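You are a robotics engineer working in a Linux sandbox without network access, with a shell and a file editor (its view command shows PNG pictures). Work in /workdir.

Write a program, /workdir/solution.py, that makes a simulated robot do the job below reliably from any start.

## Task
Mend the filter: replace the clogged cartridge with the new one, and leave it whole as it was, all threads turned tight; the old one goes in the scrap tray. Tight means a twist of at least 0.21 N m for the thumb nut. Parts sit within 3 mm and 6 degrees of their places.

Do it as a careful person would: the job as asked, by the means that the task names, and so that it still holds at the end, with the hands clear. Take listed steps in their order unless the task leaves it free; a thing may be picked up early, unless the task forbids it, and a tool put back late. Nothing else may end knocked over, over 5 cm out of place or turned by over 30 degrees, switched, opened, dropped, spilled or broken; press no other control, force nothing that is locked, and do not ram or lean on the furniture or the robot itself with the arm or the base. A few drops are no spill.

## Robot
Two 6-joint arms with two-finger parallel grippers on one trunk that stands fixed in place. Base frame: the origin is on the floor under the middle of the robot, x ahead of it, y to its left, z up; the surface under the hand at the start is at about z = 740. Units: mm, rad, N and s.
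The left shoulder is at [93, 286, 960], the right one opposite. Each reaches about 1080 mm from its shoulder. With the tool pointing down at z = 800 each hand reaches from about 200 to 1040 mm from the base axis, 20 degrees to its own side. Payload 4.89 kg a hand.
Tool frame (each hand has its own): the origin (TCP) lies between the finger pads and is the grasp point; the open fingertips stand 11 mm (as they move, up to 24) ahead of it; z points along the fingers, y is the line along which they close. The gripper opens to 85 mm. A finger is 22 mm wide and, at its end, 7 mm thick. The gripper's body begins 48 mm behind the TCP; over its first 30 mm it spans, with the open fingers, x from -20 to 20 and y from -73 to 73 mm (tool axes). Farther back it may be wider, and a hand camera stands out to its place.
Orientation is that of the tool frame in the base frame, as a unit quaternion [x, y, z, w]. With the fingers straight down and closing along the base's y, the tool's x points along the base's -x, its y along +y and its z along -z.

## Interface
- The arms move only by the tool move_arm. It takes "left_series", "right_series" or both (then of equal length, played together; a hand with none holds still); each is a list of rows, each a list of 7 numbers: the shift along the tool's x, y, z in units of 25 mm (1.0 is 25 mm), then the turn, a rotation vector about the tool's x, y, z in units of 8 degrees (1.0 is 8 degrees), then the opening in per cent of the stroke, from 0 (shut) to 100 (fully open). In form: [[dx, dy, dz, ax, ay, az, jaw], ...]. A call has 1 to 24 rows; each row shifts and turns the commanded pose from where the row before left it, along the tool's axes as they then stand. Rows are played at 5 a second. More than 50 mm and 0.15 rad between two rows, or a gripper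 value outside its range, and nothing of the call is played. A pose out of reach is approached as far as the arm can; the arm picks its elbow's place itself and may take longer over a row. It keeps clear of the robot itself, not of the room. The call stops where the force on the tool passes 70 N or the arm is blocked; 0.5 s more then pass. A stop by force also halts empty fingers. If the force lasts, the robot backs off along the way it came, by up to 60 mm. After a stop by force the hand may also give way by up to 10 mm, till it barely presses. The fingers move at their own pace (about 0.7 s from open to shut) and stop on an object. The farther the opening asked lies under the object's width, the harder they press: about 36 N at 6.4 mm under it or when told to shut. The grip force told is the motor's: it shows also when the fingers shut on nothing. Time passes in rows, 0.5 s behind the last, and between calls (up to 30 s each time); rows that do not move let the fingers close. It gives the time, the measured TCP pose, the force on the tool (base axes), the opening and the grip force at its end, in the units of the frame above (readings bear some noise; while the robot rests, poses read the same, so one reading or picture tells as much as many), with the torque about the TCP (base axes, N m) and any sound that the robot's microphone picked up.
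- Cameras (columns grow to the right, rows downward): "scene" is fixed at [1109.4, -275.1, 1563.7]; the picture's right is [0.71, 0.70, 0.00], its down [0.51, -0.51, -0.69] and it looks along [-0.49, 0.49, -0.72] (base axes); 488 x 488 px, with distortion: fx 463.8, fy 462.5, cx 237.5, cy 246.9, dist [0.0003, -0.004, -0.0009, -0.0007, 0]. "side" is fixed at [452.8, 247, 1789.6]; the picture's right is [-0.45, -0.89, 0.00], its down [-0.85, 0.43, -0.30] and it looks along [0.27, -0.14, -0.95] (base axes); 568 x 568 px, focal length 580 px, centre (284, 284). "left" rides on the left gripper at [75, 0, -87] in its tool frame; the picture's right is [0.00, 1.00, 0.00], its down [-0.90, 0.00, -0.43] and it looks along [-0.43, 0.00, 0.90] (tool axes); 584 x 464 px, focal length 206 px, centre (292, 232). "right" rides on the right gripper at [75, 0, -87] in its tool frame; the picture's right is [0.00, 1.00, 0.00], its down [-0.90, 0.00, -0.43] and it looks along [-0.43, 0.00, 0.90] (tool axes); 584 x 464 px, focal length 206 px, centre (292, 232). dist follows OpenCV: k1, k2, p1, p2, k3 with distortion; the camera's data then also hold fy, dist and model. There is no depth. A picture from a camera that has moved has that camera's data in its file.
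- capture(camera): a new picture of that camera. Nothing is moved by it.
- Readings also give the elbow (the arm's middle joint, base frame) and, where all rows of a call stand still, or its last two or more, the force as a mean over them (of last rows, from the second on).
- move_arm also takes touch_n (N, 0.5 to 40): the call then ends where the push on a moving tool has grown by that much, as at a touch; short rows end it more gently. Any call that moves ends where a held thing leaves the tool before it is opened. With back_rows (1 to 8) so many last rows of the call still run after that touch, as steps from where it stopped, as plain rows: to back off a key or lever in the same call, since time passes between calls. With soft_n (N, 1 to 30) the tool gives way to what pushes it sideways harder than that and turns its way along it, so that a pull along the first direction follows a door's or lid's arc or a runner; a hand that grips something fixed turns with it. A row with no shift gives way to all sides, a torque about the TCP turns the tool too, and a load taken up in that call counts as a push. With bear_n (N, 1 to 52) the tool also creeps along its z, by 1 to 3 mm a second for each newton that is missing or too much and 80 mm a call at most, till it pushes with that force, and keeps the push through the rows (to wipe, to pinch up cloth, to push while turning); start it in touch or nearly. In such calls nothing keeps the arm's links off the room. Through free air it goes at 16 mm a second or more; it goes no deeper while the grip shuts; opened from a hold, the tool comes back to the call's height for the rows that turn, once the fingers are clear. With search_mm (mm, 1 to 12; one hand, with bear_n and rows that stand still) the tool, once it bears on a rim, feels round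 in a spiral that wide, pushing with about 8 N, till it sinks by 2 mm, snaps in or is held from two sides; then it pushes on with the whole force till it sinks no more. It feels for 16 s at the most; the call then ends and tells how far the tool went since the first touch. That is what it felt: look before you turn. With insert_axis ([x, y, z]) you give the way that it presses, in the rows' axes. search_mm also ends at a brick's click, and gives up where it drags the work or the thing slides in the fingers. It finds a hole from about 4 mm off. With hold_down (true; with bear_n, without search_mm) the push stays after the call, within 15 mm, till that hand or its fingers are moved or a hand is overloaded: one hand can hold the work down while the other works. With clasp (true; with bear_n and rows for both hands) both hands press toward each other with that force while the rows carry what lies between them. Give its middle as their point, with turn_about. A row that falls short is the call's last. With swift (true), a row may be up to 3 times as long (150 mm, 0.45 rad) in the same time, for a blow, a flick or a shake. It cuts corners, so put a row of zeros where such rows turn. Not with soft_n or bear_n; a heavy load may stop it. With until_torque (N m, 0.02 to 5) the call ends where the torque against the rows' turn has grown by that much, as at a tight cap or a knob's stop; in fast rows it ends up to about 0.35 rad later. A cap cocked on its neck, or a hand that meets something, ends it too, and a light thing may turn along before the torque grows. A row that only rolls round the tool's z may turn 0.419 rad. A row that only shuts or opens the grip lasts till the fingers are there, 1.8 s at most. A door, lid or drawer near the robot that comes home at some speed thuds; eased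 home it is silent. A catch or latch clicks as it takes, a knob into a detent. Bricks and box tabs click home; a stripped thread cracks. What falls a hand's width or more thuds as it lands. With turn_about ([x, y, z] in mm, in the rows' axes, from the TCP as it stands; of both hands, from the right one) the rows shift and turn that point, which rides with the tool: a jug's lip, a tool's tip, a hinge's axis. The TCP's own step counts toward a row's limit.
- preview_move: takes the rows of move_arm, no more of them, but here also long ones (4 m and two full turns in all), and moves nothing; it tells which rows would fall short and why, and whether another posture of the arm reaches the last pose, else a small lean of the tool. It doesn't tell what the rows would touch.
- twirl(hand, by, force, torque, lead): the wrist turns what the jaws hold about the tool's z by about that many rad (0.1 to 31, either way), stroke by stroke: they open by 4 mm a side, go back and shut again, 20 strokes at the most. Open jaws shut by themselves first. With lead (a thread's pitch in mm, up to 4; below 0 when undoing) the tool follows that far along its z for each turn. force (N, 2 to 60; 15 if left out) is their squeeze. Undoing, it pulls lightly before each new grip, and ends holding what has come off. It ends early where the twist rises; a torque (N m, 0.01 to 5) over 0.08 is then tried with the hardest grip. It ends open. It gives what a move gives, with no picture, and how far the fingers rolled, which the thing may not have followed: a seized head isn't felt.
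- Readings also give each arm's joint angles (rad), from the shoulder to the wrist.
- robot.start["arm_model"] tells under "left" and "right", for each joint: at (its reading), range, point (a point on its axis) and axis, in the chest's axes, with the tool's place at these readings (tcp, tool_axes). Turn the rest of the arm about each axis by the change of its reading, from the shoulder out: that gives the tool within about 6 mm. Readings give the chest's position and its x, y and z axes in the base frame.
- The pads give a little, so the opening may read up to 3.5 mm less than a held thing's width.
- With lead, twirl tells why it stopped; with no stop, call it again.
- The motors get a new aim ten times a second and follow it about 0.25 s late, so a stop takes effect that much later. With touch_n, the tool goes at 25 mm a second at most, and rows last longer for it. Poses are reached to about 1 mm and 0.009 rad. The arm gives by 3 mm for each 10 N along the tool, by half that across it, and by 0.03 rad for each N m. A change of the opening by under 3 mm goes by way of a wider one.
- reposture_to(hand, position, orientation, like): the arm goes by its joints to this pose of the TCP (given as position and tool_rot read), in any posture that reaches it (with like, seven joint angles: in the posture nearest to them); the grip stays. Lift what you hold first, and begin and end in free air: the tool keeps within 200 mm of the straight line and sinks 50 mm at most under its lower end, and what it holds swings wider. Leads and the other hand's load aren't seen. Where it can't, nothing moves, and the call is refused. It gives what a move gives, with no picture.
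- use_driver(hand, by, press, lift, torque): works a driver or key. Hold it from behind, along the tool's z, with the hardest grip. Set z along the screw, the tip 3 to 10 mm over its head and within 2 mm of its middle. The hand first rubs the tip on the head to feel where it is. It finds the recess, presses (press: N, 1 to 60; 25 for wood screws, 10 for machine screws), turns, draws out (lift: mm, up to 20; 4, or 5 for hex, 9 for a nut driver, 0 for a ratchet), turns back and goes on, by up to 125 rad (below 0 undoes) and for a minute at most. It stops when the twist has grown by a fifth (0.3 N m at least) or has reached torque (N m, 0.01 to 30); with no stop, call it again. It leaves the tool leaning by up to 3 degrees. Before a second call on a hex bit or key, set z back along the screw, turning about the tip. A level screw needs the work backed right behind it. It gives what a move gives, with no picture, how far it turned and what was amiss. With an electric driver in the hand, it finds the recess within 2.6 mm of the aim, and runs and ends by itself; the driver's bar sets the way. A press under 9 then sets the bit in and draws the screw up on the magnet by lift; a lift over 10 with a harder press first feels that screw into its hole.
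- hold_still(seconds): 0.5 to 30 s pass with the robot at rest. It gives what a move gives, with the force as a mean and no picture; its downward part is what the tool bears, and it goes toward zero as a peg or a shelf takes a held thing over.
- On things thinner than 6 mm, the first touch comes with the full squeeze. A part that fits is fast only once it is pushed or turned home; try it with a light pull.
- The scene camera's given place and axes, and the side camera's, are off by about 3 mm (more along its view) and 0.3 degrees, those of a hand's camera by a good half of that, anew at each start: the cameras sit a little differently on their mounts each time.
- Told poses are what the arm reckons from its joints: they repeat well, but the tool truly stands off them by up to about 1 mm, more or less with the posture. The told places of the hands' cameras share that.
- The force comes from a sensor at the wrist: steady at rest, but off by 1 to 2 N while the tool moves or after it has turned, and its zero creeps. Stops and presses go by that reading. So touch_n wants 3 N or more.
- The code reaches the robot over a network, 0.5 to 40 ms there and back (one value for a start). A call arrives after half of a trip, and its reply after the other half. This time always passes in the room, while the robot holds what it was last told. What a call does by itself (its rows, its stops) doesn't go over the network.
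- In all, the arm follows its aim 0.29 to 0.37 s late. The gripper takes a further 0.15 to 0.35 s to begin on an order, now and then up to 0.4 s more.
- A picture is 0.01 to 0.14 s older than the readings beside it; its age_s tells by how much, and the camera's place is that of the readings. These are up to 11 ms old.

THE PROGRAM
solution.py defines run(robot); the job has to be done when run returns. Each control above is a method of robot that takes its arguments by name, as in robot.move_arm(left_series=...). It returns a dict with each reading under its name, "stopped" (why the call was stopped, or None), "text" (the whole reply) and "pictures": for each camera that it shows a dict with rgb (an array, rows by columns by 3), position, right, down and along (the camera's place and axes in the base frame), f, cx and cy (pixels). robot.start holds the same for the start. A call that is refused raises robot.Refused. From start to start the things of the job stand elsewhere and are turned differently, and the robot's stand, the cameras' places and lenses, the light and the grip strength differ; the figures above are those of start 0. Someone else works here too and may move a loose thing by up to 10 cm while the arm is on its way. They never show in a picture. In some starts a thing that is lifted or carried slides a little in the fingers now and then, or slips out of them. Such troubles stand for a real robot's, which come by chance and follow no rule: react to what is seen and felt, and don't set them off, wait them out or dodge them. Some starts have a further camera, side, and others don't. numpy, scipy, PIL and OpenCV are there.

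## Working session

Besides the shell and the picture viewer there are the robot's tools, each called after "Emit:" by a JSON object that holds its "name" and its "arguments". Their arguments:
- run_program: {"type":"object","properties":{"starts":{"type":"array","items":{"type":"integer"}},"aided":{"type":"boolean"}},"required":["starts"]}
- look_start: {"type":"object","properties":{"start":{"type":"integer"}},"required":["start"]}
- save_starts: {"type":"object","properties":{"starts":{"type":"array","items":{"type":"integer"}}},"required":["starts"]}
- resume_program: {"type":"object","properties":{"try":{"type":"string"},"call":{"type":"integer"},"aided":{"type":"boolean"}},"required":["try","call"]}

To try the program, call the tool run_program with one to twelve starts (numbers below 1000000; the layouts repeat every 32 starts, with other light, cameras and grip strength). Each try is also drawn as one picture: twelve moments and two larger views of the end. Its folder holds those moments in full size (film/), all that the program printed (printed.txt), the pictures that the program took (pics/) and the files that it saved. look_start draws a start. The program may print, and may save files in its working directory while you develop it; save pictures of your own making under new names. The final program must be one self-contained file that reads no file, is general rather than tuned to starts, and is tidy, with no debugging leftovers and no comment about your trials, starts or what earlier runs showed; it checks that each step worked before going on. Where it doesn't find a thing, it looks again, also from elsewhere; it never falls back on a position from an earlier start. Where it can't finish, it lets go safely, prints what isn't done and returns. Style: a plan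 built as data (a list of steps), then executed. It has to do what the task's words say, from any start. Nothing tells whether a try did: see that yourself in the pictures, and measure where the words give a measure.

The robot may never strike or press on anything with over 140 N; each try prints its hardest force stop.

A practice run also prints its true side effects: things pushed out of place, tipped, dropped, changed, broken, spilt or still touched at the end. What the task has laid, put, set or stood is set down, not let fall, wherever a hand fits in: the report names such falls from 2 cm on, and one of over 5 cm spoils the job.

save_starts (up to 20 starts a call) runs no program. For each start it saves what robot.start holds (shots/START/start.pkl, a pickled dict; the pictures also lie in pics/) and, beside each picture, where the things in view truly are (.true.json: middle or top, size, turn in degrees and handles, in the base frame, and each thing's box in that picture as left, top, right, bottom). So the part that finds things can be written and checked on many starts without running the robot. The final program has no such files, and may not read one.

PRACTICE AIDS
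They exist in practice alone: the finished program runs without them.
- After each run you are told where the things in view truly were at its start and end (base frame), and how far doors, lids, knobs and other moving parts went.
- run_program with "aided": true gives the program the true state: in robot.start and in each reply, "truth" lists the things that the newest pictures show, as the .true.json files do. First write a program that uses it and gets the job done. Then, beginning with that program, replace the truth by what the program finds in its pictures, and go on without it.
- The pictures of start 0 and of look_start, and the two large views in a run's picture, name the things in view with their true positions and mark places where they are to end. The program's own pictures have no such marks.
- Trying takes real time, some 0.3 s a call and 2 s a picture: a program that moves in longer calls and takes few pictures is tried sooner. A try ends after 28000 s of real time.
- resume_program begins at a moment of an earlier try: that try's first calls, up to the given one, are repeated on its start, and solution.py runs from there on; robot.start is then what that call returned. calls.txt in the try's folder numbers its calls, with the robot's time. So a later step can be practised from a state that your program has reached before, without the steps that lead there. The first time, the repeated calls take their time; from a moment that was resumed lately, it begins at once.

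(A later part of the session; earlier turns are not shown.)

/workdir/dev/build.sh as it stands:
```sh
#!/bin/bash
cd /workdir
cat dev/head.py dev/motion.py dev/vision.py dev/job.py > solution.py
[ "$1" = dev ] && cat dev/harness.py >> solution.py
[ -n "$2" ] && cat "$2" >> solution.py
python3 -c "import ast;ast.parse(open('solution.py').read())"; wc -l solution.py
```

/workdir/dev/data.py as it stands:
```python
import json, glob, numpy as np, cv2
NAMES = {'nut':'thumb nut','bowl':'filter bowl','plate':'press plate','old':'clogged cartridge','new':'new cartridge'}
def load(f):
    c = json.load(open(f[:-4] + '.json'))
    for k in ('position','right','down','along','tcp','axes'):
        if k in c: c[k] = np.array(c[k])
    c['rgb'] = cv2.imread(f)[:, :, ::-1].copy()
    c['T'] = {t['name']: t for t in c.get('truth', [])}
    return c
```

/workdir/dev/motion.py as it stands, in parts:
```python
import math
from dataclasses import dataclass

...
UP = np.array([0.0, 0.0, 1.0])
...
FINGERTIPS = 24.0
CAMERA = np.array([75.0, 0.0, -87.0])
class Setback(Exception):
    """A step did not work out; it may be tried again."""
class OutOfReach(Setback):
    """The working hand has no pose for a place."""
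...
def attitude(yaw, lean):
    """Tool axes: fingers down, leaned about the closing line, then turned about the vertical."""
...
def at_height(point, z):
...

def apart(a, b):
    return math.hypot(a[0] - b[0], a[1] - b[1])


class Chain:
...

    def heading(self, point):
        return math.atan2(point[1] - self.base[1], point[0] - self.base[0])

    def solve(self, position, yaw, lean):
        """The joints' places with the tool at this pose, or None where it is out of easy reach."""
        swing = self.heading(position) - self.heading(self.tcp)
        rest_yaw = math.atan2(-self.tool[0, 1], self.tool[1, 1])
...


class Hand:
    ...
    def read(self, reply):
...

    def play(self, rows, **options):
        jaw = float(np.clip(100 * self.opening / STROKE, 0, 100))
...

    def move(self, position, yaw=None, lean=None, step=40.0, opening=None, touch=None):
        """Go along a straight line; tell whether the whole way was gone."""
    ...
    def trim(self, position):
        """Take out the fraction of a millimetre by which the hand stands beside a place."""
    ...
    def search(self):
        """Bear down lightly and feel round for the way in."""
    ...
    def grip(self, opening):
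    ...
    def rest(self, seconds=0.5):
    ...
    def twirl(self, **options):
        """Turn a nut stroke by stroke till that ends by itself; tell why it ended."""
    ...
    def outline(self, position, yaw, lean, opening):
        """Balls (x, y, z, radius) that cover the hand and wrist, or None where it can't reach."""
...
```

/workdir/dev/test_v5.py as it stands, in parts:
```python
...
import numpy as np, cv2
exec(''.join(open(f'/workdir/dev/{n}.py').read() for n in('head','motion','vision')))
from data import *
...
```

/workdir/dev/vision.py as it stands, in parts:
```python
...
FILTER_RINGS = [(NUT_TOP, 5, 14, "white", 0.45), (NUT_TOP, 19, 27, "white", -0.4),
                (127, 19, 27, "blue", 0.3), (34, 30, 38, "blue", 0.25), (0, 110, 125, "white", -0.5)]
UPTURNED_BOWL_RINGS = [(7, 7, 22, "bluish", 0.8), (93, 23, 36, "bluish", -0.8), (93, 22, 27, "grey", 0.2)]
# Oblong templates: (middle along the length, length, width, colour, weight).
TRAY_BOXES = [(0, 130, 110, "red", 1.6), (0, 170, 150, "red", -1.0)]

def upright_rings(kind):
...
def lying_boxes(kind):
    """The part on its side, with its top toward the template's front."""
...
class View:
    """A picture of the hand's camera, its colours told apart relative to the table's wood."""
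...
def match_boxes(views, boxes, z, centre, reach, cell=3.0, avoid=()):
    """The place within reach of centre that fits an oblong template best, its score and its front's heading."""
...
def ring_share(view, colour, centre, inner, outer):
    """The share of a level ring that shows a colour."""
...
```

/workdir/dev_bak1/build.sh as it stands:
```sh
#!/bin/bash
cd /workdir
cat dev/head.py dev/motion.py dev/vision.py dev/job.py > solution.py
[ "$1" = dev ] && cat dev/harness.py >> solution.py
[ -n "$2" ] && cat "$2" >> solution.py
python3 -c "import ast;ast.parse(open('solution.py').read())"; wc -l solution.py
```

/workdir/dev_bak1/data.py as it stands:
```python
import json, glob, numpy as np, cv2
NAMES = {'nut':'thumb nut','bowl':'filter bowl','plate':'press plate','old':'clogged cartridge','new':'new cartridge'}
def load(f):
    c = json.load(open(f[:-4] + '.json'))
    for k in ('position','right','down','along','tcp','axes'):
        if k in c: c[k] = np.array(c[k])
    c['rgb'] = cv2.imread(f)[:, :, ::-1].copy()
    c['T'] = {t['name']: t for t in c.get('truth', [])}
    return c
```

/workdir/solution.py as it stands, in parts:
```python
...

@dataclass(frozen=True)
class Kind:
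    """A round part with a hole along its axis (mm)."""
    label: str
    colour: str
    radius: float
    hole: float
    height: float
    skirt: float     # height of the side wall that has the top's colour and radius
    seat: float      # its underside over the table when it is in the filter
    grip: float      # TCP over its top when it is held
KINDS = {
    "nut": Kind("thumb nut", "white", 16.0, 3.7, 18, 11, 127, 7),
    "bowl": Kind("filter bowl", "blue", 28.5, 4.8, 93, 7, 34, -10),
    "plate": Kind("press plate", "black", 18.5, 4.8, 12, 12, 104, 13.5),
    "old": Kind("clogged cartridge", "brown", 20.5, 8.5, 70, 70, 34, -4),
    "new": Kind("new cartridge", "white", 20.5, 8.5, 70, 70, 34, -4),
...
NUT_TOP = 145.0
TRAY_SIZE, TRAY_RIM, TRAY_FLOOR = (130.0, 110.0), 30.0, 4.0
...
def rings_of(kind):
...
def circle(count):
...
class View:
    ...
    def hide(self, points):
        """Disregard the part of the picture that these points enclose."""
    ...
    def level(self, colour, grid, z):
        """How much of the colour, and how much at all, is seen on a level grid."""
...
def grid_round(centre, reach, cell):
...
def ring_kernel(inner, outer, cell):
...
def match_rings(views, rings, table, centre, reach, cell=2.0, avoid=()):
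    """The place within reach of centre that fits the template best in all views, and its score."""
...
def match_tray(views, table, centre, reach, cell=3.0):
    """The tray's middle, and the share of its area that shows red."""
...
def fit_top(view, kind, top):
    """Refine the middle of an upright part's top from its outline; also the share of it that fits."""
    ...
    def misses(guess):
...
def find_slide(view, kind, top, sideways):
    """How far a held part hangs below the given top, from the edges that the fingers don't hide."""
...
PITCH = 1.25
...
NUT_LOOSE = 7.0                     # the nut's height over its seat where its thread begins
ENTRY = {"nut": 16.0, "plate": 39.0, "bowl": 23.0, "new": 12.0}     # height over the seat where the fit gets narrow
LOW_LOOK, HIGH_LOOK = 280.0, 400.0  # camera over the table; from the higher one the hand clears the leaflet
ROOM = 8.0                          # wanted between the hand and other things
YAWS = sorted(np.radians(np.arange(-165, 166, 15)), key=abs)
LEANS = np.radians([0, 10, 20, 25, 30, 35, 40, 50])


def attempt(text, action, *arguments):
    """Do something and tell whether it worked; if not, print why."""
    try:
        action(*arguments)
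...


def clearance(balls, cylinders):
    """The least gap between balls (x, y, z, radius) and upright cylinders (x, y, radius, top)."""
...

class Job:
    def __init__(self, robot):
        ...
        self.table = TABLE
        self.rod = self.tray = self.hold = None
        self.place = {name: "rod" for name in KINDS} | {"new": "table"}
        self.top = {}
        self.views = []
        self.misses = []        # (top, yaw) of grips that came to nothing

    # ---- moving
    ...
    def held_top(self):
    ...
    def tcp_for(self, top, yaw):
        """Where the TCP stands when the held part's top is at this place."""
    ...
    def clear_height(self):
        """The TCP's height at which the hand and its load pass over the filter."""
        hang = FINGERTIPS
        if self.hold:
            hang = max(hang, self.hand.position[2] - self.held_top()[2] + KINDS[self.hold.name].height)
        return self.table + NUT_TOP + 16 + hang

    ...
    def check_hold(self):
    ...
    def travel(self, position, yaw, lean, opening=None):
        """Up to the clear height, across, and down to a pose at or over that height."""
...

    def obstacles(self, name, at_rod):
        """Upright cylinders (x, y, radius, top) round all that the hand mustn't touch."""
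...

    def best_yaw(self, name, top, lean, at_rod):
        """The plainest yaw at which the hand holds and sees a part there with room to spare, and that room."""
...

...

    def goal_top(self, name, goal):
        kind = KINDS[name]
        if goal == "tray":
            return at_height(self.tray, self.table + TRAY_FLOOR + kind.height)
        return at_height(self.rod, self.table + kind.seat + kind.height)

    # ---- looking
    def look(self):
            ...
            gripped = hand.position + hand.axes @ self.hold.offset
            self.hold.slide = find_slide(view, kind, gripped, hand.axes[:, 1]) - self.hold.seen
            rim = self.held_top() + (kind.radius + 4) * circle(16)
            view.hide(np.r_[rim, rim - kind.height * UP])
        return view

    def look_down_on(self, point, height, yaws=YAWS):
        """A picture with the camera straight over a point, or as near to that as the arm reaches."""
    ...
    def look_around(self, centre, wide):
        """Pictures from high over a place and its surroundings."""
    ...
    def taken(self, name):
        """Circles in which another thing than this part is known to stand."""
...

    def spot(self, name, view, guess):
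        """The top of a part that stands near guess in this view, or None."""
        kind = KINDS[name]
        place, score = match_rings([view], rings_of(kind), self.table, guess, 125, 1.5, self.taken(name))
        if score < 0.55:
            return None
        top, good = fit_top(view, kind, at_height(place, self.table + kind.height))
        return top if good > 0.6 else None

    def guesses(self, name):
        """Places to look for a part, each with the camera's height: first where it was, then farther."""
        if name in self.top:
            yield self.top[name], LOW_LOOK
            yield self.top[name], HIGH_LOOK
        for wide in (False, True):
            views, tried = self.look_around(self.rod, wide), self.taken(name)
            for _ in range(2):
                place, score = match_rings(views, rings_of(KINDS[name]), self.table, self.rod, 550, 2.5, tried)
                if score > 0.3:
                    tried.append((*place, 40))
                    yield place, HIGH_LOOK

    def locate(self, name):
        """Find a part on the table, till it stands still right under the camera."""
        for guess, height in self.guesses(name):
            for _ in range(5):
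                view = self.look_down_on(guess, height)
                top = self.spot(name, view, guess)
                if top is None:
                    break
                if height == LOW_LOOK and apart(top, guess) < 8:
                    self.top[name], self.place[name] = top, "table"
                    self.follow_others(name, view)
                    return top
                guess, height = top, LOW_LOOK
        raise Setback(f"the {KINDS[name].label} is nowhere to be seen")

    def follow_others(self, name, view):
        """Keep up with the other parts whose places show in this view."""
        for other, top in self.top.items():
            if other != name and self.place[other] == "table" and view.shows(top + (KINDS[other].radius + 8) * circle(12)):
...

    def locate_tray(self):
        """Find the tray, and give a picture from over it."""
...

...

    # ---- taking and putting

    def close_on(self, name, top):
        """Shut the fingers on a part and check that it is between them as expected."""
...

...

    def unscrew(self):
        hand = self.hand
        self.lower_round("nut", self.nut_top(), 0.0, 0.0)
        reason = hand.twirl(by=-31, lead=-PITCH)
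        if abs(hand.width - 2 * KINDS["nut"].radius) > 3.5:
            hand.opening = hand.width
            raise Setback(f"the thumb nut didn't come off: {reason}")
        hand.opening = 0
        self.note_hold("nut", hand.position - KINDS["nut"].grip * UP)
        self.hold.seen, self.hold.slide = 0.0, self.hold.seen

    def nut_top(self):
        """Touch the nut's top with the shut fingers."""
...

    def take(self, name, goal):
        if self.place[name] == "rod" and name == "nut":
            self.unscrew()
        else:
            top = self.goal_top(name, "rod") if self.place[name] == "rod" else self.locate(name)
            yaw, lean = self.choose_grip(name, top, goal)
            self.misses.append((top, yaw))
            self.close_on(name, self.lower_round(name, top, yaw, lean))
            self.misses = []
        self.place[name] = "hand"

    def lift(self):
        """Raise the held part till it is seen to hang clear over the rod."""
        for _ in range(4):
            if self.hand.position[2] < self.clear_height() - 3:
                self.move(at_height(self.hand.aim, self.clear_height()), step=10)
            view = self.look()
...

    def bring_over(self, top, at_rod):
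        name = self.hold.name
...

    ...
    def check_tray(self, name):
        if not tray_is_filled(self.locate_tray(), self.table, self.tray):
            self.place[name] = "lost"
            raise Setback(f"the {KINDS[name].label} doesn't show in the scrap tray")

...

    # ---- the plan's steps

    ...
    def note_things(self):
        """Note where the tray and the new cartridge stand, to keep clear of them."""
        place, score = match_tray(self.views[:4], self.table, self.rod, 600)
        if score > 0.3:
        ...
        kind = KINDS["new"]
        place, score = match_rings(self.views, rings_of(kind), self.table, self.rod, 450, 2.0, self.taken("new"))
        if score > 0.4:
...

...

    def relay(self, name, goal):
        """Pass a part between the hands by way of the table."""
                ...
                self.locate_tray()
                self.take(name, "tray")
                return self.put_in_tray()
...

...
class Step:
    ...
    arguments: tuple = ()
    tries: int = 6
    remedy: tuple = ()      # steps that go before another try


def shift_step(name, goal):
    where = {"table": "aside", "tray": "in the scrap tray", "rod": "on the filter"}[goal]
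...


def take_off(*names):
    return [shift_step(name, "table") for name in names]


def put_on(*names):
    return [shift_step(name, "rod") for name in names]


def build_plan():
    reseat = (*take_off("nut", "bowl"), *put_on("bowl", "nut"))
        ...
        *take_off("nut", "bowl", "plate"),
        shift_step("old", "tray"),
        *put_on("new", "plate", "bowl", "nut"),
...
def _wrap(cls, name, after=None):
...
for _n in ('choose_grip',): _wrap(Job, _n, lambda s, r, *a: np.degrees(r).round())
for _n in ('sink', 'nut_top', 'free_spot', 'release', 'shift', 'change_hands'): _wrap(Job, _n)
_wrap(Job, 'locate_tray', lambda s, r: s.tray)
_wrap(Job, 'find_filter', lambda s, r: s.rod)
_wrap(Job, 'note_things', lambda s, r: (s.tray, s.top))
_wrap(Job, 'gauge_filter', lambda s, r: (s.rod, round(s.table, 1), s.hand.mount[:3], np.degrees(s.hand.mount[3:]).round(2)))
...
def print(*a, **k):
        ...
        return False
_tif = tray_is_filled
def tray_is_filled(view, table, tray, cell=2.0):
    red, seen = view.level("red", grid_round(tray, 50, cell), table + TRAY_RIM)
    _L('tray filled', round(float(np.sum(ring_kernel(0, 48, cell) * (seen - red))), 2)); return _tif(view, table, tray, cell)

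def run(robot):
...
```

View /tmp/m.png

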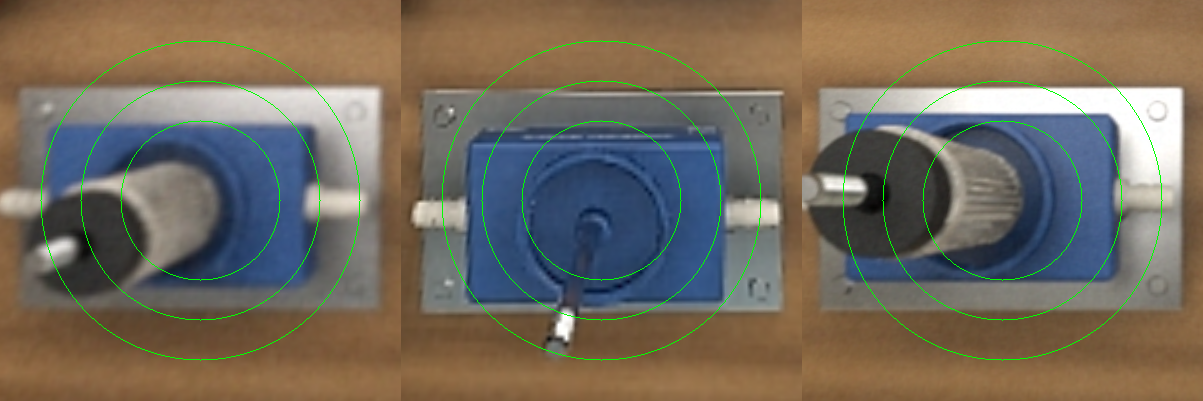

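```bash
cd /workdir; python3 - <<'EOF'
def load(n):
    global j,name
    name=n; j=open(f'dev/{n}.py').read()
def save(): open(f'dev/{name}.py','w').write(j)
def sub(a,b):
    global j
    assert j.count(a)==1,(j.count(a),a)
    j=j.replace(a,b)
def between(a,b,new):
    global j
    i=j.index(a); k=j.index(b,i); j=j[:i]+new+j[k:]
load('vision')
sub('TRAY_BOXES = ','FILTER_BOXES = [(0, 116, 70, "blue", 1.0)]\nTRAY_BOXES = ')
save()
load('motion')
sub('''    def play(self, rows''','''    def lowest(self):
        """The height of the fingertips' lower corners."""
        return self.position[2] - FINGERTIPS * math.cos(self.lean) - 11 * abs(math.sin(self.lean))

    def play(self, rows''')
sub('''def apart(a, b):''','''def heading(angle):
    return np.array([math.cos(angle), math.sin(angle), 0.0])


def apart(a, b):''')
j=j.replace('def heading(self, point)','def bearing(self, point)').replace('self.heading(','self.bearing(')
save()
load('job')
between('LEANS = ','\n\ndef attempt','''LEANS = np.radians([0, 10, 20, 25, 30, 35, 40, 50])
# For turning a fallen part: the hand's lean where the part lies, and where it stands.
QUARTER_TURNS = np.radians([(20, -70), (30, -60), (45, -45), (-45, 45)])
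NECK = 22.0                         # there it is held so far from its upper end
''')
between('@dataclass\nclass Hold','class Job','''@dataclass
class Hold:
    """A part in the fingers."""
    name: str
    offset: np.ndarray      # middle of its top in the tool frame, as gripped
    upright: bool = True
    slide: float = 0.0      # how far it is seen to hang lower than that


''')
sub('''        self.rod = self.tray = self.hold = None
''','''        self.rod = self.tray = self.hold = None
        self.filter_heading = 0.0
''')
sub('''        self.top = {}
        self.views = []
''','''        self.top = {}           # where parts off the rod were last seen, put or lost
        self.views = []         # from the first look round
''')
between('    def obstacles(','    def best_yaw(','''    def obstacles(self, name, at_rod=False):
        """Upright cylinders (x, y, radius, top) round all things but this part."""
        things = [(*(self.rod + along * heading(self.filter_heading)[:2]), 55, self.table + 35) for along in (-42, 0, 42)]
        if not at_rod:
            built = [KINDS[other] for other, place in self.place.items() if place == "rod"]
            things += [(*self.rod, 5, self.table + NUT_TOP)]
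            things += [(*self.rod, kind.radius, self.table + kind.seat + kind.height) for kind in built]
        if self.tray is not None:
            things.append((*self.tray, 78, self.table + TRAY_RIM))
        for other, top in self.top.items():
            if other != name and self.place[other] in ("table", "tray"):
                things.append((top[0], top[1], KINDS[other].radius, top[2]))
        return np.array(things)

    def room(self, name, position, yaw, lean):
        """The gap round the open hand at a part, which it must also reach from the clear height."""
        kind, hand = KINDS[name], self.hand
        balls = hand.outline(position, yaw, lean, 2 * kind.radius + 20)
        above = at_height(position, self.table + NUT_TOP + 20 + kind.height + kind.grip)
        if balls is None or hand.chain.solve(above, yaw, lean) is None:
            return -np.inf
        if any(np.linalg.norm(position - place) < 4 and abs(yaw - tried) < 0.7 for place, tried in self.misses):
            limit = 0.0
        else:
            limit = ROOM
        return min(limit, clearance(balls, self.obstacles(name, apart(position, self.rod) < 20)))

''')
between('    def best_yaw(','    def goal_top(','''    def best_yaw(self, name, top, lean):
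        """The plainest yaw at which the hand holds and sees a part there with room to spare, and that room."""
        kind = KINDS[name]
        things = self.obstacles(name, apart(top, self.rod) < 20)
        position = top + kind.grip * UP
        best = (None, -np.inf)
        for yaw in YAWS:
            camera = position + attitude(yaw, lean) @ CAMERA
            sight = np.array([[*(top + share * (camera - top)), (1 - share) * kind.radius] for share in (0.3, 0.5, 0.7)])
            room = min(self.room(name, position, yaw, lean), max(clearance(sight, things), 1.0))
            if room > best[1]:
                best = (yaw, room)
            if room >= ROOM:
                break
        return best

    def choose_grip(self, name, top, goal):
        """Yaw and lean for taking a part, such that the hand can also bring it to its goal."""
        best = (None, None, -5.0)
        for lean in LEANS[:1] if name == "nut" and goal == "rod" else LEANS:
            yaw, room = self.best_yaw(name, top, lean)
            if room > best[2] and goal != "table":
                room = min(room, self.best_yaw(name, self.goal_top(name, goal), lean)[1])
            if room > best[2]:
                best = (yaw, lean, room)
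            if room >= ROOM:
                break
        if best[0] is None:
            raise OutOfReach(f"no grip brings the {KINDS[name].label} to the {goal}")
        return best[:2]

''')
sub('''            self.hold.slide = find_slide(view, kind, gripped, hand.axes[:, 1]) - self.hold.seen
            rim = self.held_top() + (kind.radius + 4) * circle(16)
            view.hide(np.r_[rim, rim - kind.height * UP])
''','''            self.hold.slide = find_slide(view, kind, gripped, hand.axes[:, 1])
            view.hide(self.held_top(), kind.radius + 4, kind.height)
''')
between('    def spot(self','    def follow_others(','''    def spot(self, name, view, guess):
        """The top of a part that stands near guess in this view, or None."""
        kind = KINDS[name]
        place, score = match_rings([view], upright_rings(kind), self.table, guess, 125, 1.5, self.taken(name))
        if score < 0.6 or ring_share(view, "wood", at_height(place, self.table), 40, 80) < 0.25:
            return None
        top = at_height(place, self.table + kind.height)
        top, good = (top, 1.0) if kind.faint else fit_top(view, kind, top)
        return top if good > 0.6 else None

    def spot_fallen(self, name, views, guess, reach):
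        """The middle of a tall part on its side or its head, and the way from there to its foot; or None."""
        kind = KINDS[name]
        if not kind.flank:
            return None
        for view in views:
            for x, y, radius, top in self.obstacles(name):
                view.hide(np.array([x, y, top]), radius + 2, top - self.table)
        place, score, angle = match_boxes(views, lying_boxes(kind), self.table + kind.radius, guess, reach, 2.5)
        foot = -heading(angle)
        if name == "bowl":
            upturned = match_rings(views, UPTURNED_BOWL_RINGS, self.table, guess, reach)
            if upturned[1] > score:
                (place, score), foot = upturned, UP
        if score < 0.5 or max(ring_share(view, "wood", at_height(place, self.table), 55, 95) for view in views) < 0.4:
            return None
        return place, foot

    def guesses(self, name):
        """Places to look for a part, each with the camera's height: first where it was, then farther."""
        if name in self.top:
            yield self.top[name], LOW_LOOK
        for wide in (False, True):
            views, tried = self.look_around(self.rod, wide), self.taken(name)
            for _ in range(2):
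                place, score = match_rings(views, upright_rings(KINDS[name]), self.table, self.rod, 550, 2.5, tried)
                if score > 0.4:
                    tried.append((*place, 40))
                    yield place, HIGH_LOOK
            for view in views:
                fallen = self.spot_fallen(name, [view], view.position, 380)
                if fallen:
                    yield fallen[0], HIGH_LOOK

    def find_standing(self, name, guess, height):
        """The top of a part near guess, once it stands still right under the camera; or None."""
        looked_high = False
        for _ in range(6):
            view = self.look_down_on(guess, height)
            top = self.spot(name, view, guess)
            looked_high |= height == HIGH_LOOK
            if top is None and looked_high:
                break
            if top is None:
                height = HIGH_LOOK
            elif height == HIGH_LOOK or apart(top, guess) > 8:
                guess, height = top, LOW_LOOK
            else:
                self.top[name], self.place[name] = top, "table"
                self.follow_others(name, view)
                return top
        return None

    def find_fallen(self, name, guess):
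        """As spot_fallen, once the part lies still right under the camera; and that view."""
        for _ in range(4):
            view = self.look_down_on(guess, HIGH_LOOK)
            fallen = self.spot_fallen(name, [view], guess, 200)
            if fallen is None:
                break
            if apart(fallen[0], guess) < 12:
                return *fallen, view
            guess = fallen[0]
        return None

    def find_on_rod(self, name):
        """The top of a part that has dropped onto the rod, or None."""
        if apart(self.top[name], self.rod) > 40:
            return None
        kind, seated = KINDS[name], self.goal_top(name, "rod")
        view = self.look_down_on(self.rod, LOW_LOOK)
        top, good = max((fit_top(view, kind, seated + rise * UP) for rise in range(0, 45, 6)), key=lambda fit: fit[1])
        if good < 0.5 or apart(top, self.rod) > 15 or ring_share(view, kind.colour, top, kind.hole + 3, kind.radius - 2) < 0.65:
            return None
        top = top + 12 * UP
        return top - find_slide(view, kind, top, UP) * UP

    def locate(self, name):
        """Find a part on the table, and stand it up again if it has fallen."""
        for guess, height in self.guesses(name):
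            for _ in range(4):
                top = self.find_standing(name, guess, height)
                if top is not None:
                    return top
                fallen = self.find_fallen(name, guess)
                if fallen is None:
                    break
                self.turn_fallen(name, *fallen)
                guess, height = self.top[name], LOW_LOOK
        raise Setback(f"the {KINDS[name].label} is nowhere to be seen")

''')
between('    def locate_tray(','    # ---- taking and putting','''    def look_in_tray(self):
        """Find the tray, and tell whether anything lies in it."""
        for wide in (None, False, True):
            if wide is not None:
                self.tray = match_tray(self.look_around(self.rod, wide), self.table, self.rod, 600)[0]
            for _ in range(3 if self.tray is not None else 0):
                view = self.look_down_on(self.tray, HIGH_LOOK)
                place, score = match_tray([view], self.table, self.tray, 150)
                if score < 0.3:
                    break
                shift, self.tray = apart(place, self.tray), place
                if shift < 25 and score > 0.45:
                    return ring_share(view, "red", at_height(place, self.table + TRAY_RIM), 0, 48) < 0.87
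        raise Setback("the scrap tray is nowhere to be seen")

    def bare_spots(self, name, view, chains, radius=45):
        """Spots of bare table near the filter, away from all other things, that these arms reach; the handiest first."""
        cell = 10.0
        grid = grid_round(self.rod, 400, cell)
        bare = cv2.filter2D(view.level("wood", grid, self.table)[0], -1, ring_kernel(0, radius, cell))
        others = [(top, 115) for other, top in self.top.items() if other != name and self.place[other] == "table"]
        for centre, distance in others + [(self.rod, 160)] + [(self.tray, 150)] * (self.tray is not None):
            bare[np.linalg.norm(grid - centre[:2], axis=-1) < distance] = 0
        bare[grid[..., 0] > self.rod[0] + 20] = 0
        towards = np.mean([chain.base[1] for chain in chains]) - self.rod[1]
        liked = self.rod + (-90, math.copysign(150, towards))
        for place in sorted(grid[bare > 0.95], key=lambda place: apart(place, liked)):
            above = at_height(place, self.table + LOW_LOOK)
            if all(chain.solve(above, 0.0, 0.0) is not None for chain in chains):
                yield place

''')
between('    def close_on(','    def unscrew(','''    def shut_on(self, name):
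        """Shut the fingers and check that they hold something of this part's width."""
        hand, kind = self.hand, KINDS[name]
        hand.grip(0)
        if abs(hand.width - 2 * kind.radius) > 3.5:
            hand.grip(2 * kind.radius + 20)
            raise Setback(f"the {kind.label} wasn't between the fingers")

    def note_hold(self, name, top):
        """Note how an upright part sits in the fingers, and let go if that isn't as it was meant to be."""
        hand = self.hand
        offset = hand.axes.T @ (top - hand.position)
        self.hold = Hold(name, offset * (1, 0, 1))
        self.look()
        if abs(self.hold.slide) > 5.5:
            self.hold = None
            raise Setback(f"the {KINDS[name].label} doesn't sit in the fingers as expected")
        self.place[name] = "hand"

    def lower_round(self, name, top, yaw, lean):
        """Bring the open fingers round a part; on the table, only if it still stands there."""
        kind = KINDS[name]
        self.travel(top + kind.grip * UP, yaw, lean, opening=2 * kind.radius + 20)
        if self.place[name] == "table" and not kind.faint:
            if not self.move(top + (FINGERTIPS + 14) * UP, touch=8):
                raise Setback(f"the hand met something over the {kind.label}")
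            again, good = fit_top(self.look(), kind, top)
            if good < 0.45 or apart(again, top) > 2.5:
                raise Setback(f"the {kind.label} isn't where it was")
            top = (top + again) / 2
        if not self.move(top + kind.grip * UP, touch=6):
            raise Setback(f"the fingers met something at the {kind.label}")
        self.hand.trim(top)
        return top

''')
between('    def unscrew(','    def nut_top(','''    def unscrew(self):
        hand = self.hand
        self.place["nut"] = "rod"
        self.lower_round("nut", self.nut_top(), 0.0, 0.0)
        reason = hand.twirl(by=-31, lead=-PITCH)
        if abs(hand.width - 2 * KINDS["nut"].radius) > 3.5:
            hand.opening = hand.width
            raise Setback(f"the thumb nut didn't come off: {reason}")
        hand.opening = 0
        self.note_hold("nut", hand.position - KINDS["nut"].grip * UP)

''')
between('    def take(','    def lift(','''    def take(self, name, goal):
        top = self.goal_top(name, "rod") if self.place[name] == "rod" else None
        if self.place[name] == "lost":
            top = self.find_on_rod(name)
        if name == "nut" and top is not None:
            return self.unscrew()
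        if top is None:
            top = self.locate(name)
        yaw, lean = self.choose_grip(name, top, goal)
        self.misses.append((top + KINDS[name].grip * UP, yaw))
        top = self.lower_round(name, top, yaw, lean)
        self.shut_on(name)
        self.note_hold(name, top)
        self.misses = []

''')
between('    def bring_over(','    # ---- the plan','''    def bring_over(self, top):
        name = self.hold.name
        yaw, room = self.best_yaw(name, top, self.hand.lean)
        if room < -5:
            raise Setback(f"the hand doesn't get the {KINDS[name].label} there as it holds it")
        self.travel(self.tcp_for(top, yaw), yaw, self.hand.lean)
        return self.look()

    def feel_down(self, height, margin):
        """Go down till something bears, gently within a margin round this height; tell whether anything does."""
        hand = self.hand
        if hand.aim[2] < height + margin + 1 or self.move(at_height(hand.aim, height + margin), touch=5):
            self.move(at_height(hand.aim, height - margin), step=2, touch=3.5)
        return bool(hand.stopped)

    def sink(self, top, loose=0.0):
        """Lower the held part till it bears, or the fingers bear beside it; tell how far over the given top it is."""
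        bears = self.feel_down(self.tcp_for(top, self.hand.yaw)[2] + loose, 6.0)
        self.look()
        if not bears:
            return -np.inf
        if self.hand.lowest() < top[2] - KINDS[self.hold.name].height + 0.5:
            return 0.0
        return self.held_top()[2] - top[2] - loose

    def release(self, place):
        hand, name = self.hand, self.hold.name
        self.top[name], self.place[name], self.hold = self.held_top(), place, None
        hand.grip(2 * KINDS[name].radius + 18)
        self.move(at_height(hand.aim, self.clear_height()), step=20)

    def set_down(self, top, place):
        if not any(abs(self.sink(top)) < 3.2 for _ in range(3)):
            raise Setback(f"the {KINDS[self.hold.name].label} didn't come to stand on the {place}")
        self.release(place)

    def put_on_table(self, chains=None):
        name, view = self.hold.name, self.lift()
        for _ in range(3):
            place = next(self.bare_spots(name, view, chains or [self.hand.chain]), None)
            if place is not None:
                top = at_height(place, self.table + KINDS[name].height)
                self.bring_over(top)
                return self.set_down(top, "table")
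            inward = self.hand.chain.base - self.hand.aim
            self.move(self.hand.aim + at_height(inward, 0) * 0.1 + 35 * UP)
            view = self.look()
        raise Setback("there is no bare spot on the table")

    def put_in_tray(self):
        self.lift()
        for _ in range(4):
            top = self.goal_top(self.hold.name, "tray")
            place, score = match_tray([self.bring_over(top)], self.table, self.tray, 150)
            if score < 0.25:
                break
            shift, self.tray = apart(place, self.tray), place
            if shift < 12:
                return self.set_down(top, "tray")
        raise Setback("the scrap tray isn't where it was")

    def put_on_rod(self):
        hand, name = self.hand, self.hold.name
        kind, seated, origin = KINDS[name], self.goal_top(name, "rod"), self.held_top()
        self.lift()
        if abs(self.hold.slide) < SLID:
            self.bring_over(seated)
        elif apart(origin, self.rod) > 40:
            self.set_down(origin, "table")
        if self.hold is None or abs(self.hold.slide) >= SLID:
            raise Setback(f"the {kind.label} has slid too far in the fingers")
        if self.move(self.tcp_for(seated + (ENTRY[name] + 6) * UP, hand.yaw), touch=5):
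            hand.trim(self.tcp_for(seated, hand.yaw))
        for _ in range(4):
            over = self.sink(seated, NUT_LOOSE if name == "nut" else 0.0)
            if abs(over) < 2.8:
                break
            if over > 0:
                hand.search()
                self.move(hand.aim + 1.0 * UP)
        else:
            raise Setback(f"the {kind.label} doesn't go down onto its seat")
        if name != "nut":
            return self.release("rod")
        self.place[name], self.hold = "rod", None
        hand.grip(2 * kind.radius + 10)
        self.move(at_height(hand.aim, seated[2] + NUT_LOOSE + kind.grip), touch=6)

    # ---- righting a fallen part

    def turning_pose(self, name, middle, yaw, leans, standing):
        """The pose (position, yaw, lean) that holds a part by its neck, as it stands or lies about a spot."""
        kind = KINDS[name]
        if standing:
            return at_height(middle, self.table + kind.height - NECK), yaw, leans[1]
        foot = heading(yaw) * np.sign(leans[0])
        return at_height(middle, self.table + 29) - foot * (kind.height / 2 - NECK), yaw, leans[0]

    def plan_turn(self, name, middle, foot, view):
        """Poses for taking a fallen part and for setting it down a quarter turn further."""
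        upturned = foot[2] > 0
        sideways = sorted(YAWS, key=lambda yaw: abs(abs(yaw) - 2.2))
        picks = []
        for leans in QUARTER_TURNS:
            along = math.atan2(foot[1], foot[0]) + (leans[0] < 0) * math.pi
            period = math.tau if name == "bowl" else math.pi
            yaws = sideways if upturned else [along + period * k + off for off in (0, -0.2, 0.2) for k in range(-3, 2)]
            for yaw in yaws:
                pose = self.turning_pose(name, middle, yaw, leans, upturned)
                if abs(yaw) < 3.7:
                    backward = max(0.0, -attitude(*pose[1:])[0, 2] - 0.35)
                    picks.append((self.room(name, *pose) - 10 * backward, pose, leans))
        room, pick, leans = max(picks, key=lambda option: option[0])
        if room > -12:
            for spot in itertools.islice(self.bare_spots(name, view, [self.hand.chain], 55), 0, 400, 8):
                for yaw in sideways:
                    put = self.turning_pose(name, spot, yaw, leans, not upturned)
                    if attitude(*put[1:])[0, 2] > -0.05 and self.room(name, *put) >= ROOM:
                        return pick, put
        raise OutOfReach(f"the hand has no way to right the {KINDS[name].label}")

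    def turn_fallen(self, name, middle, foot, view):
        """Lay down a part that stands on its head, or stand up one that lies."""
        hand = self.hand
        self.top[name], self.place[name] = at_height(middle, self.table), "lost"
        pick, put = self.plan_turn(name, middle, foot, view)
        self.misses.append(pick[:2])
        self.travel(*pick, opening=2 * KINDS[name].radius + 20)
        self.move(pick[0], touch=6)
        if hand.position[2] > pick[0][2] + 15:
            raise Setback(f"the fingers met something at the {KINDS[name].label}")
        self.shut_on(name)
        self.hold, self.misses = Hold(name, np.zeros(3), upright=False), []
        self.travel(*put)
        self.feel_down(put[0][2], 12.0)
        self.release("lost")

''')
sub('''        self.views = []

    def shift(''','''        self.filter_heading = match_boxes(self.views, FILTER_BOXES, self.table + 25, self.rod, 5)[2]
        self.views = []

    def shift(''')
sub('"""Note where the tray and the new cartridge stand, to keep clear of them."""','"""Note where the tray and the new cartridge stand and how the filter is turned, to keep clear of them."""')
sub("match_tray(self.views[:4], self.table","match_tray(self.views, self.table")
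sub("match_rings(self.views, rings_of(kind)","match_rings(self.views, upright_rings(kind)")
sub('''        if goal == "tray":
            self.locate_tray()
        try:
''','''        try:
''')
sub('''                self.locate_tray()
                self.take(name, "tray")''','''                self.take(name, "tray")''')
sub('''    def relay(''','''    def scrap(self, name):
        """Put a part in the tray, unless it has dropped in, and see it there."""
        filled = self.look_in_tray()
        if self.place[name] == "tray" and not filled:
            self.place[name] = "lost"
        if self.place[name] not in ("lost", "tray") or not filled:
            self.shift(name, "tray")
            if not self.look_in_tray():
                raise Setback(f"the {KINDS[name].label} doesn't show in the scrap tray")
        self.place[name] = "tray"

    def relay(''')
sub('''            if self.hold:
                attempt("set down''','''            if self.hold and self.hold.upright:
                attempt("set down''')
sub("ROOM = 8.0 ","SLID = 8.0                          # a part that has slid so far in the fingers is gripped anew\nROOM = 8.0 ")
between('def shift_step(','def build_plan','''def take_off(*names):
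    return [Step(f"put the {KINDS[name].label} aside", "shift", (name, "table")) for name in names]


def put_on(*names):
    return [Step(f"put the {KINDS[name].label} on the filter", "shift", (name, "rod")) for name in names]


''')
sub('shift_step("old", "tray"),','Step("put the clogged cartridge in the scrap tray", "scrap", ("old",)),')
sub("tries: int = 6","tries: int = 8")
save()
load('head'); save()
load('motion'); sub("import math\n","import itertools\nimport math\n") if j.startswith("import math") else None; save()
load('harness')
between("_tif = tray_is_filled","return _tif(view, table, tray, cell)","")
j=j.replace("return _tif(view, table, tray, cell)\n","")
sub("'sink', 'nut_top', 'free_spot', 'release', 'shift', 'change_hands'","'sink', 'nut_top', 'release', 'shift', 'change_hands', 'find_on_rod', 'spot_fallen', 'plan_turn', 'scrap'")
sub("_wrap(Job, 'locate_tray', lambda s, r: s.tray)","_wrap(Job, 'look_in_tray', lambda s, r: (s.tray, r))")
sub("(s.tray, s.top))","(s.tray, s.top, math.degrees(s.filter_heading)))")
save()
EOF
head -12 dev/motion.py; cat > dev/drops2.py <<'EOF'

_plan_of_drops = {}
_lift0 = Job.lift
def _lift(self):
    name = self.hold.name; rng = _S['rng']; hand = self.hand
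    at_rod = apart(hand.aim, self.rod) < 20
    key = (name, at_rod)
    if _plan_of_drops.get(key):
        mode = _plan_of_drops[key].pop(0)
        if mode == 'straight':
            self.move(hand.aim + UP * rng.uniform(15, 125 if name in ('old', 'bowl') or not at_rod else 35), step=10)
        else:
            _lift0(self)
            place = hand.aim[:2] if not at_rod else self.rod + (rng.uniform(-170, -110), rng.uniform(-60, 120))
            self.travel(at_height(place, self.clear_height()), rng.uniform(-1.0, 1.0) * (apart(place, hand.chain.base) < 820), rng.uniform(0.8, 0.95))
            self.move(at_height(place, self.table + KINDS[name].height + rng.uniform(25, 70)), touch=8)
        hand.grip(2 * KINDS[name].radius + 12); hand.rest(0.7); hand.move(hand.aim + 30 * UP); hand.grip(0)
        if abs(hand.lean) > 0.5: hand.move(hand.aim + 40 * UP)
        print(f'[forced {mode} drop of {name}]', end=' ')
        self.check_hold()
    return _lift0(self)
Job.lift = _lift
_run0 = run
def run(robot):
    rng = _S['rng'] = np.random.default_rng(int(robot.start['pictures']['left']['rgb'].sum()) % 100000)
    pick = lambda *o: list(o[rng.integers(len(o))])
    _plan_of_drops.update({('bowl', True): pick(['straight'], ['straight'], ['tilt']), ('old', True): pick(['straight'], ['tilt']), ('plate', True): pick([], ['straight']),
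        ('new', False): pick(['tilt'], ['tilt', 'straight']), ('bowl', False): pick(['tilt'], ['tilt', 'straight'])})
    _run0(robot)
EOF
dev/build.sh dev dev/drops2.py; python3 -m pyflakes solution.py 2>&1 | head
```

```text
import itertools
import math
from dataclasses import dataclass

import cv2
import numpy as np
from scipy import ndimage
from scipy.optimize import least_squares
from scipy.spatial.transform import Rotation

UP = np.array([0.0, 0.0, 1.0])
TOOL_DOWN = np.diag([-1.0, 1.0, -1.0])
1361 solution.py
python3.13: No module named pyflakes
```

```bash
cd /workdir; cat > dev/test_v6.py <<'EOF'
import sys,glob,json,re,pickle,time; sys.path.insert(0,'/workdir/dev')
exec(''.join(open(f'/workdir/dev/{n}.py').read() for n in('head','motion','vision','job')))
from data import *
np.set_printoptions(precision=1, suppress=True, linewidth=200)
class R: start=pickle.load(open('shots/0/start.pkl','rb'))
def V(f):
    c=load(f); return c,View(c,c['width'],np.array(c['mount']))
def mk(d,upto):
    job=Job(R); T={}
    for n in range(1,upto+1): T.update(load(f'{d}/v{n:03d}.png')['T']) if n<14 or n>upto-12 else None
    job.rod=np.array(load(f'{d}/v012.png')['T']['filter bowl']['centre'][:2]); job.filter_heading=math.pi/2; job.tray=np.array(T['scrap']['top'][:2])
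    for k,l in NAMES.items():
        if l not in T: continue
        c=np.array(T[l]['centre'])
        if apart(c,job.rod)>10: job.place[k]='table'; job.top[k]=c+UP*KINDS[k].height/2
    return job,T
if 'fall' in sys.argv:
  items=[(d,name,int(v)-1) for d in sorted(glob.glob('runs/016*')) for name,v in re.findall(r'(\w+) v(\d+) lean',open(d+'/printed.txt').read()) if name not in('plate','nut')]+[('runs/015_start42','bowl',80)]
  for d,name,n in items:
    job,T=mk(d,n); c,view=V(f'{d}/v{n:03d}.png'); t=c['T'][NAMES[name]]; ce=np.array(t['centre'])
    up=job.spot(name,view,ce); t0=time.time(); f=job.spot_fallen(name,[view],ce,200); txt=''
    if up is None and f:
        job.place[name]='lost'
        try:
            a,b=job.plan_turn(name,*f,view); txt=f"pick {a[0]} {np.degrees(a[1:])} put {b[0]} {np.degrees(b[1:])} {time.time()-t0:.1f}s"
        except Setback as e: txt=str(e)
    print(d[-2:],name,t['tilt'],ce,'up',None if up is None else (up-ce)[:2],'fallen',f and (f[0]-ce[:2],f[1]),txt)
if 'reg' in sys.argv:
  bad=n=0
  for d in sorted(glob.glob('runs/013*')+glob.glob('runs/015*')):
    v=None
    for l in open(d+'/log.txt'):
        m=re.search(r'look (v\d+)',l)
        if m: v=m[1]; first=True
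        m=re.search(r'spot (\w+) \[([^\]]*)\]\s+-> (\S+)',l)
        if m and first:
            first=False; job=Job(R); job.rod=np.array(load(f'{d}/v012.png')['T']['filter bowl']['centre'][:2]); c,view=V(f'{d}/{v}.png')
            g=np.array([float(x) for x in m[2].split()]); top=job.spot(m[1],view,g); t=c['T'].get(NAMES[m[1]]); n+=1
            if (top is None)!=(m[3]=='None') or (top is not None and t and apart(top,t['centre'])>3): print(d,v,m[1],top,t and t['centre'],m[3])
  print(n,'checked')
  for d in sorted(glob.glob('runs/01[356]*')):
    c,view=V(f'{d}/v004.png'); rod=np.array(load(f'{d}/v012.png')['T']['filter bowl']['centre'][:2])
    p,s=match_rings([view],FILTER_RINGS,740,rod,40,1.5); vs=[V(f'{d}/v{k:03d}.png')[1] for k in range(1,12)]
    tp,ts=match_tray(vs,740,rod,600); T={}; [T.update(load(f'{d}/v{k:03d}.png')['T']) for k in range(1,12)]
    print(f"{s:.2f}/{apart(p,rod):.0f}/{math.degrees(match_boxes(vs,FILTER_BOXES,765,rod,5)[2]):.0f}/{ts:.2f}/{apart(tp,T['scrap']['top']):.0f}",end=' ')
EOF
python3 dev/test_v6.py fall reg
```

```text
64 old 90 [664. 257. 761.] up None fallen (array([0. , 2.5]), array([ 0.7, -0.7, -0. ])) pick [654.3 268.2 769. ] [-42.  20.] put [700. 460. 788.] [120. -70.] 0.4s
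64 new 0 [570. 190. 775.] up [0.4 0.2] fallen (array([ 2.5, -2.5]), array([ 0.5, -0.9, -0. ])) 
64 bowl 0 [710. 440. 787.] up [-0.3 -0.1] fallen (array([ 2., -2.]), array([0., 0., 1.])) 
66 old 90 [650. 493. 761.] up None fallen (array([7.5, 0. ]), array([ 0.1, -1. , -0. ])) pick [656.1 505.9 769. ] [-84.  20.] put [720. 520. 788.] [120. -70.] 0.4s
66 new 0 [830.   0. 775.] up [0.2 0.2] fallen (array([2.5, 0. ]), array([ 1. , -0.3, -0. ])) 
69 old 0 [699. 413. 775.] up [0. 0.] fallen None 
69 new 90 [709. 242. 761.] up None fallen (array([2.5, 2.5]), array([-0.9, -0.5, -0. ])) pick [722.8 251.  769. ] [-150.   20.] put [770. 510. 788.] [120. -70.] 0.4s
69 bowl 90 [768. 502. 769.] up None fallen (array([0. , 2.5]), array([ 0.3,  1. , -0. ])) pick [760.4 481.2 769. ] [72. 20.] put [800. 350. 811.] [-105.  -70.] 0.9s
70 old 0 [853. 411. 775.] up [-1.5  0. ] fallen None 
70 new 0 [553. 318. 775.] up [-1.7 -0.1] fallen (array([-2.5,  0. ]), array([ 0.1, -1. , -0. ])) 
70 bowl 180 [599. 167. 786.] up None fallen (array([-2.,  0.]), array([0., 0., 1.])) pick [597. 167. 811.] [-120.  -70.] put [750.  374.5 769. ] [-90.  20.] 1.1s
72 old 0 [817. 378. 775.] up [-1.5  0. ] fallen None 
75 old 0 [819. 387. 775.] up [0. 0.] fallen None 
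75 new 0 [791.  19. 775.] up [0.6 1. ] fallen (array([-2.5,  2.5]), array([ 0.9, -0.5, -0. ])) 
75 bowl 90 [621. 191. 769.] up None fallen (array([0. , 2.5]), array([ 0.1,  1. , -0. ])) pick [618.4 169.1 769. ] [84. 20.] put [700. 300. 811.] [-120.  -70.] 0.9s
78 old 0 [860. 379. 775.] up [0. 0.] fallen None 
78 new 0 [809. -64. 775.] up [ 0.9 -0.2] fallen (array([0., 0.]), array([ 0.8, -0.6, -0. ])) 
78 bowl 180 [676. 495. 786.] up None fallen (array([0., 0.]), array([0., 0., 1.])) pick [676. 495. 811.] [-120.  -70.] put [750.  274.5 769. ] [-90.  20.] 1.1s
81 old 0 [777. 432. 775.] up [0.  1.5] fallen None 
81 new 0 [770.  51. 775.] up [1.  0.7] fallen (array([0. , 2.5]), array([ 0.6, -0.8, -0. ])) 
81 bowl 90 [613. 228. 769.] up None fallen (array([2.5, 2.5]), array([ 0.7,  0.7, -0. ])) pick [599.1 212.3 769. ] [48. 20.] put [520. 250. 811.] [-120.  -70.] 0.9s
42 bowl 90 [750. 352. 769.] up None fallen (array([ 0. , -2.5]), array([-0., -1., -0.])) pick [750. 374. 769.] [-90.  20.] put [830. 310. 811.] [120. -70.] 0.9s
runs/013_start4 v042 bowl None [740.0, 300.0, 787.0] [738.3
runs/013_start8 v042 bowl None [690.0, 300.0, 787.0] [688.2
runs/013_start8 v046 bowl None [621.0, 328.0, 787.0] [618.9
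runs/015_start42 v078 bowl None [750.0, 352.0, 769.0] [794.5
runs/015_start42 v118 bowl None [750.0, 352.0, 769.0] [794.7
runs/015_start42 v132 bowl None [750.0, 352.0, 769.0] [794.3
154 checked
0.88/2/90/0.95/3 0.87/2/90/0.97/2 0.80/4/90/0.95/2 0.86/3/90/0.95/2 0.65/3/90/0.96/2 0.68/0/90/0.94/1 0.70/2/90/0.94/8 0.49/3/90/0.95/1 0.84/2/90/0.96/2 0.72/3/90/0.96/4 0.68/2/90/0.92/3 0.81/2/90/0.93/1 0.86/2/90/0.95/3 0.75/2/90/0.93/2 0.65/2/90/0.96/4 0.77/2/90/0.96/4 0.62/0/90/0.97/1 0.69/0/90/0.94/2 0.85/2/90/0.97/2 0.72/0/90/0.92/4 0.74/3/90/0.94/4 0.74/2/90/0.91/5 0.67/2/90/0.94/1 0.84/0/90/0.96/2 0.74/2/90/0.95/0 0.81/3/90/0.97/5 0.64/2/90/0.95/1 0.83/2/90/0.95/2 0.77/3/90/0.92/5 0.80/2/90/0.96/2 0.73/2/90/0.96/1 0.88/2/90/0.97/3 
```

```bash
cd /workdir; ls; ls dev; wc -l dev/*.py; cat dev/build.sh; cat dev/head.py
```

```text
dev
dev_bak1
pics
runs
shots
solution.py
start0
aided1.py
build.sh
data.py
drops.py
drops2.py
geo.py
harness.py
head.py
job.py
lib0.py
mont.py
motion.py
slides.py
test_v1.py
test_v2.py
test_v3.py
test_v4.py
test_v5.py
test_v6.py
vision.py
  147 dev/aided1.py
    9 dev/data.py
   25 dev/drops.py
   29 dev/drops2.py
   10 dev/geo.py
   76 dev/harness.py
    6 dev/head.py
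  753 dev/job.py
   51 dev/lib0.py
    9 dev/mont.py
  228 dev/motion.py
   12 dev/slides.py
   21 dev/test_v1.py
   18 dev/test_v2.py
   28 dev/test_v3.py
   17 dev/test_v4.py
   29 dev/test_v5.py
   45 dev/test_v6.py
  269 dev/vision.py
 1782 total
#!/bin/bash
cd /workdir
cat dev/head.py dev/motion.py dev/vision.py dev/job.py > solution.py
[ "$1" = dev ] && cat dev/harness.py >> solution.py
[ -n "$2" ] && cat "$2" >> solution.py
python3 -c "import ast;ast.parse(open('solution.py').read())"; wc -l solution.py
"""Replace the water filter's clogged cartridge.

The thumb nut, bowl and press plate come off the central rod and are stood on the table, the clogged
cartridge goes in the scrap tray, and the filter is built up again round the new one and turned tight.
Lengths are in mm, in the robot's base frame.
"""
```

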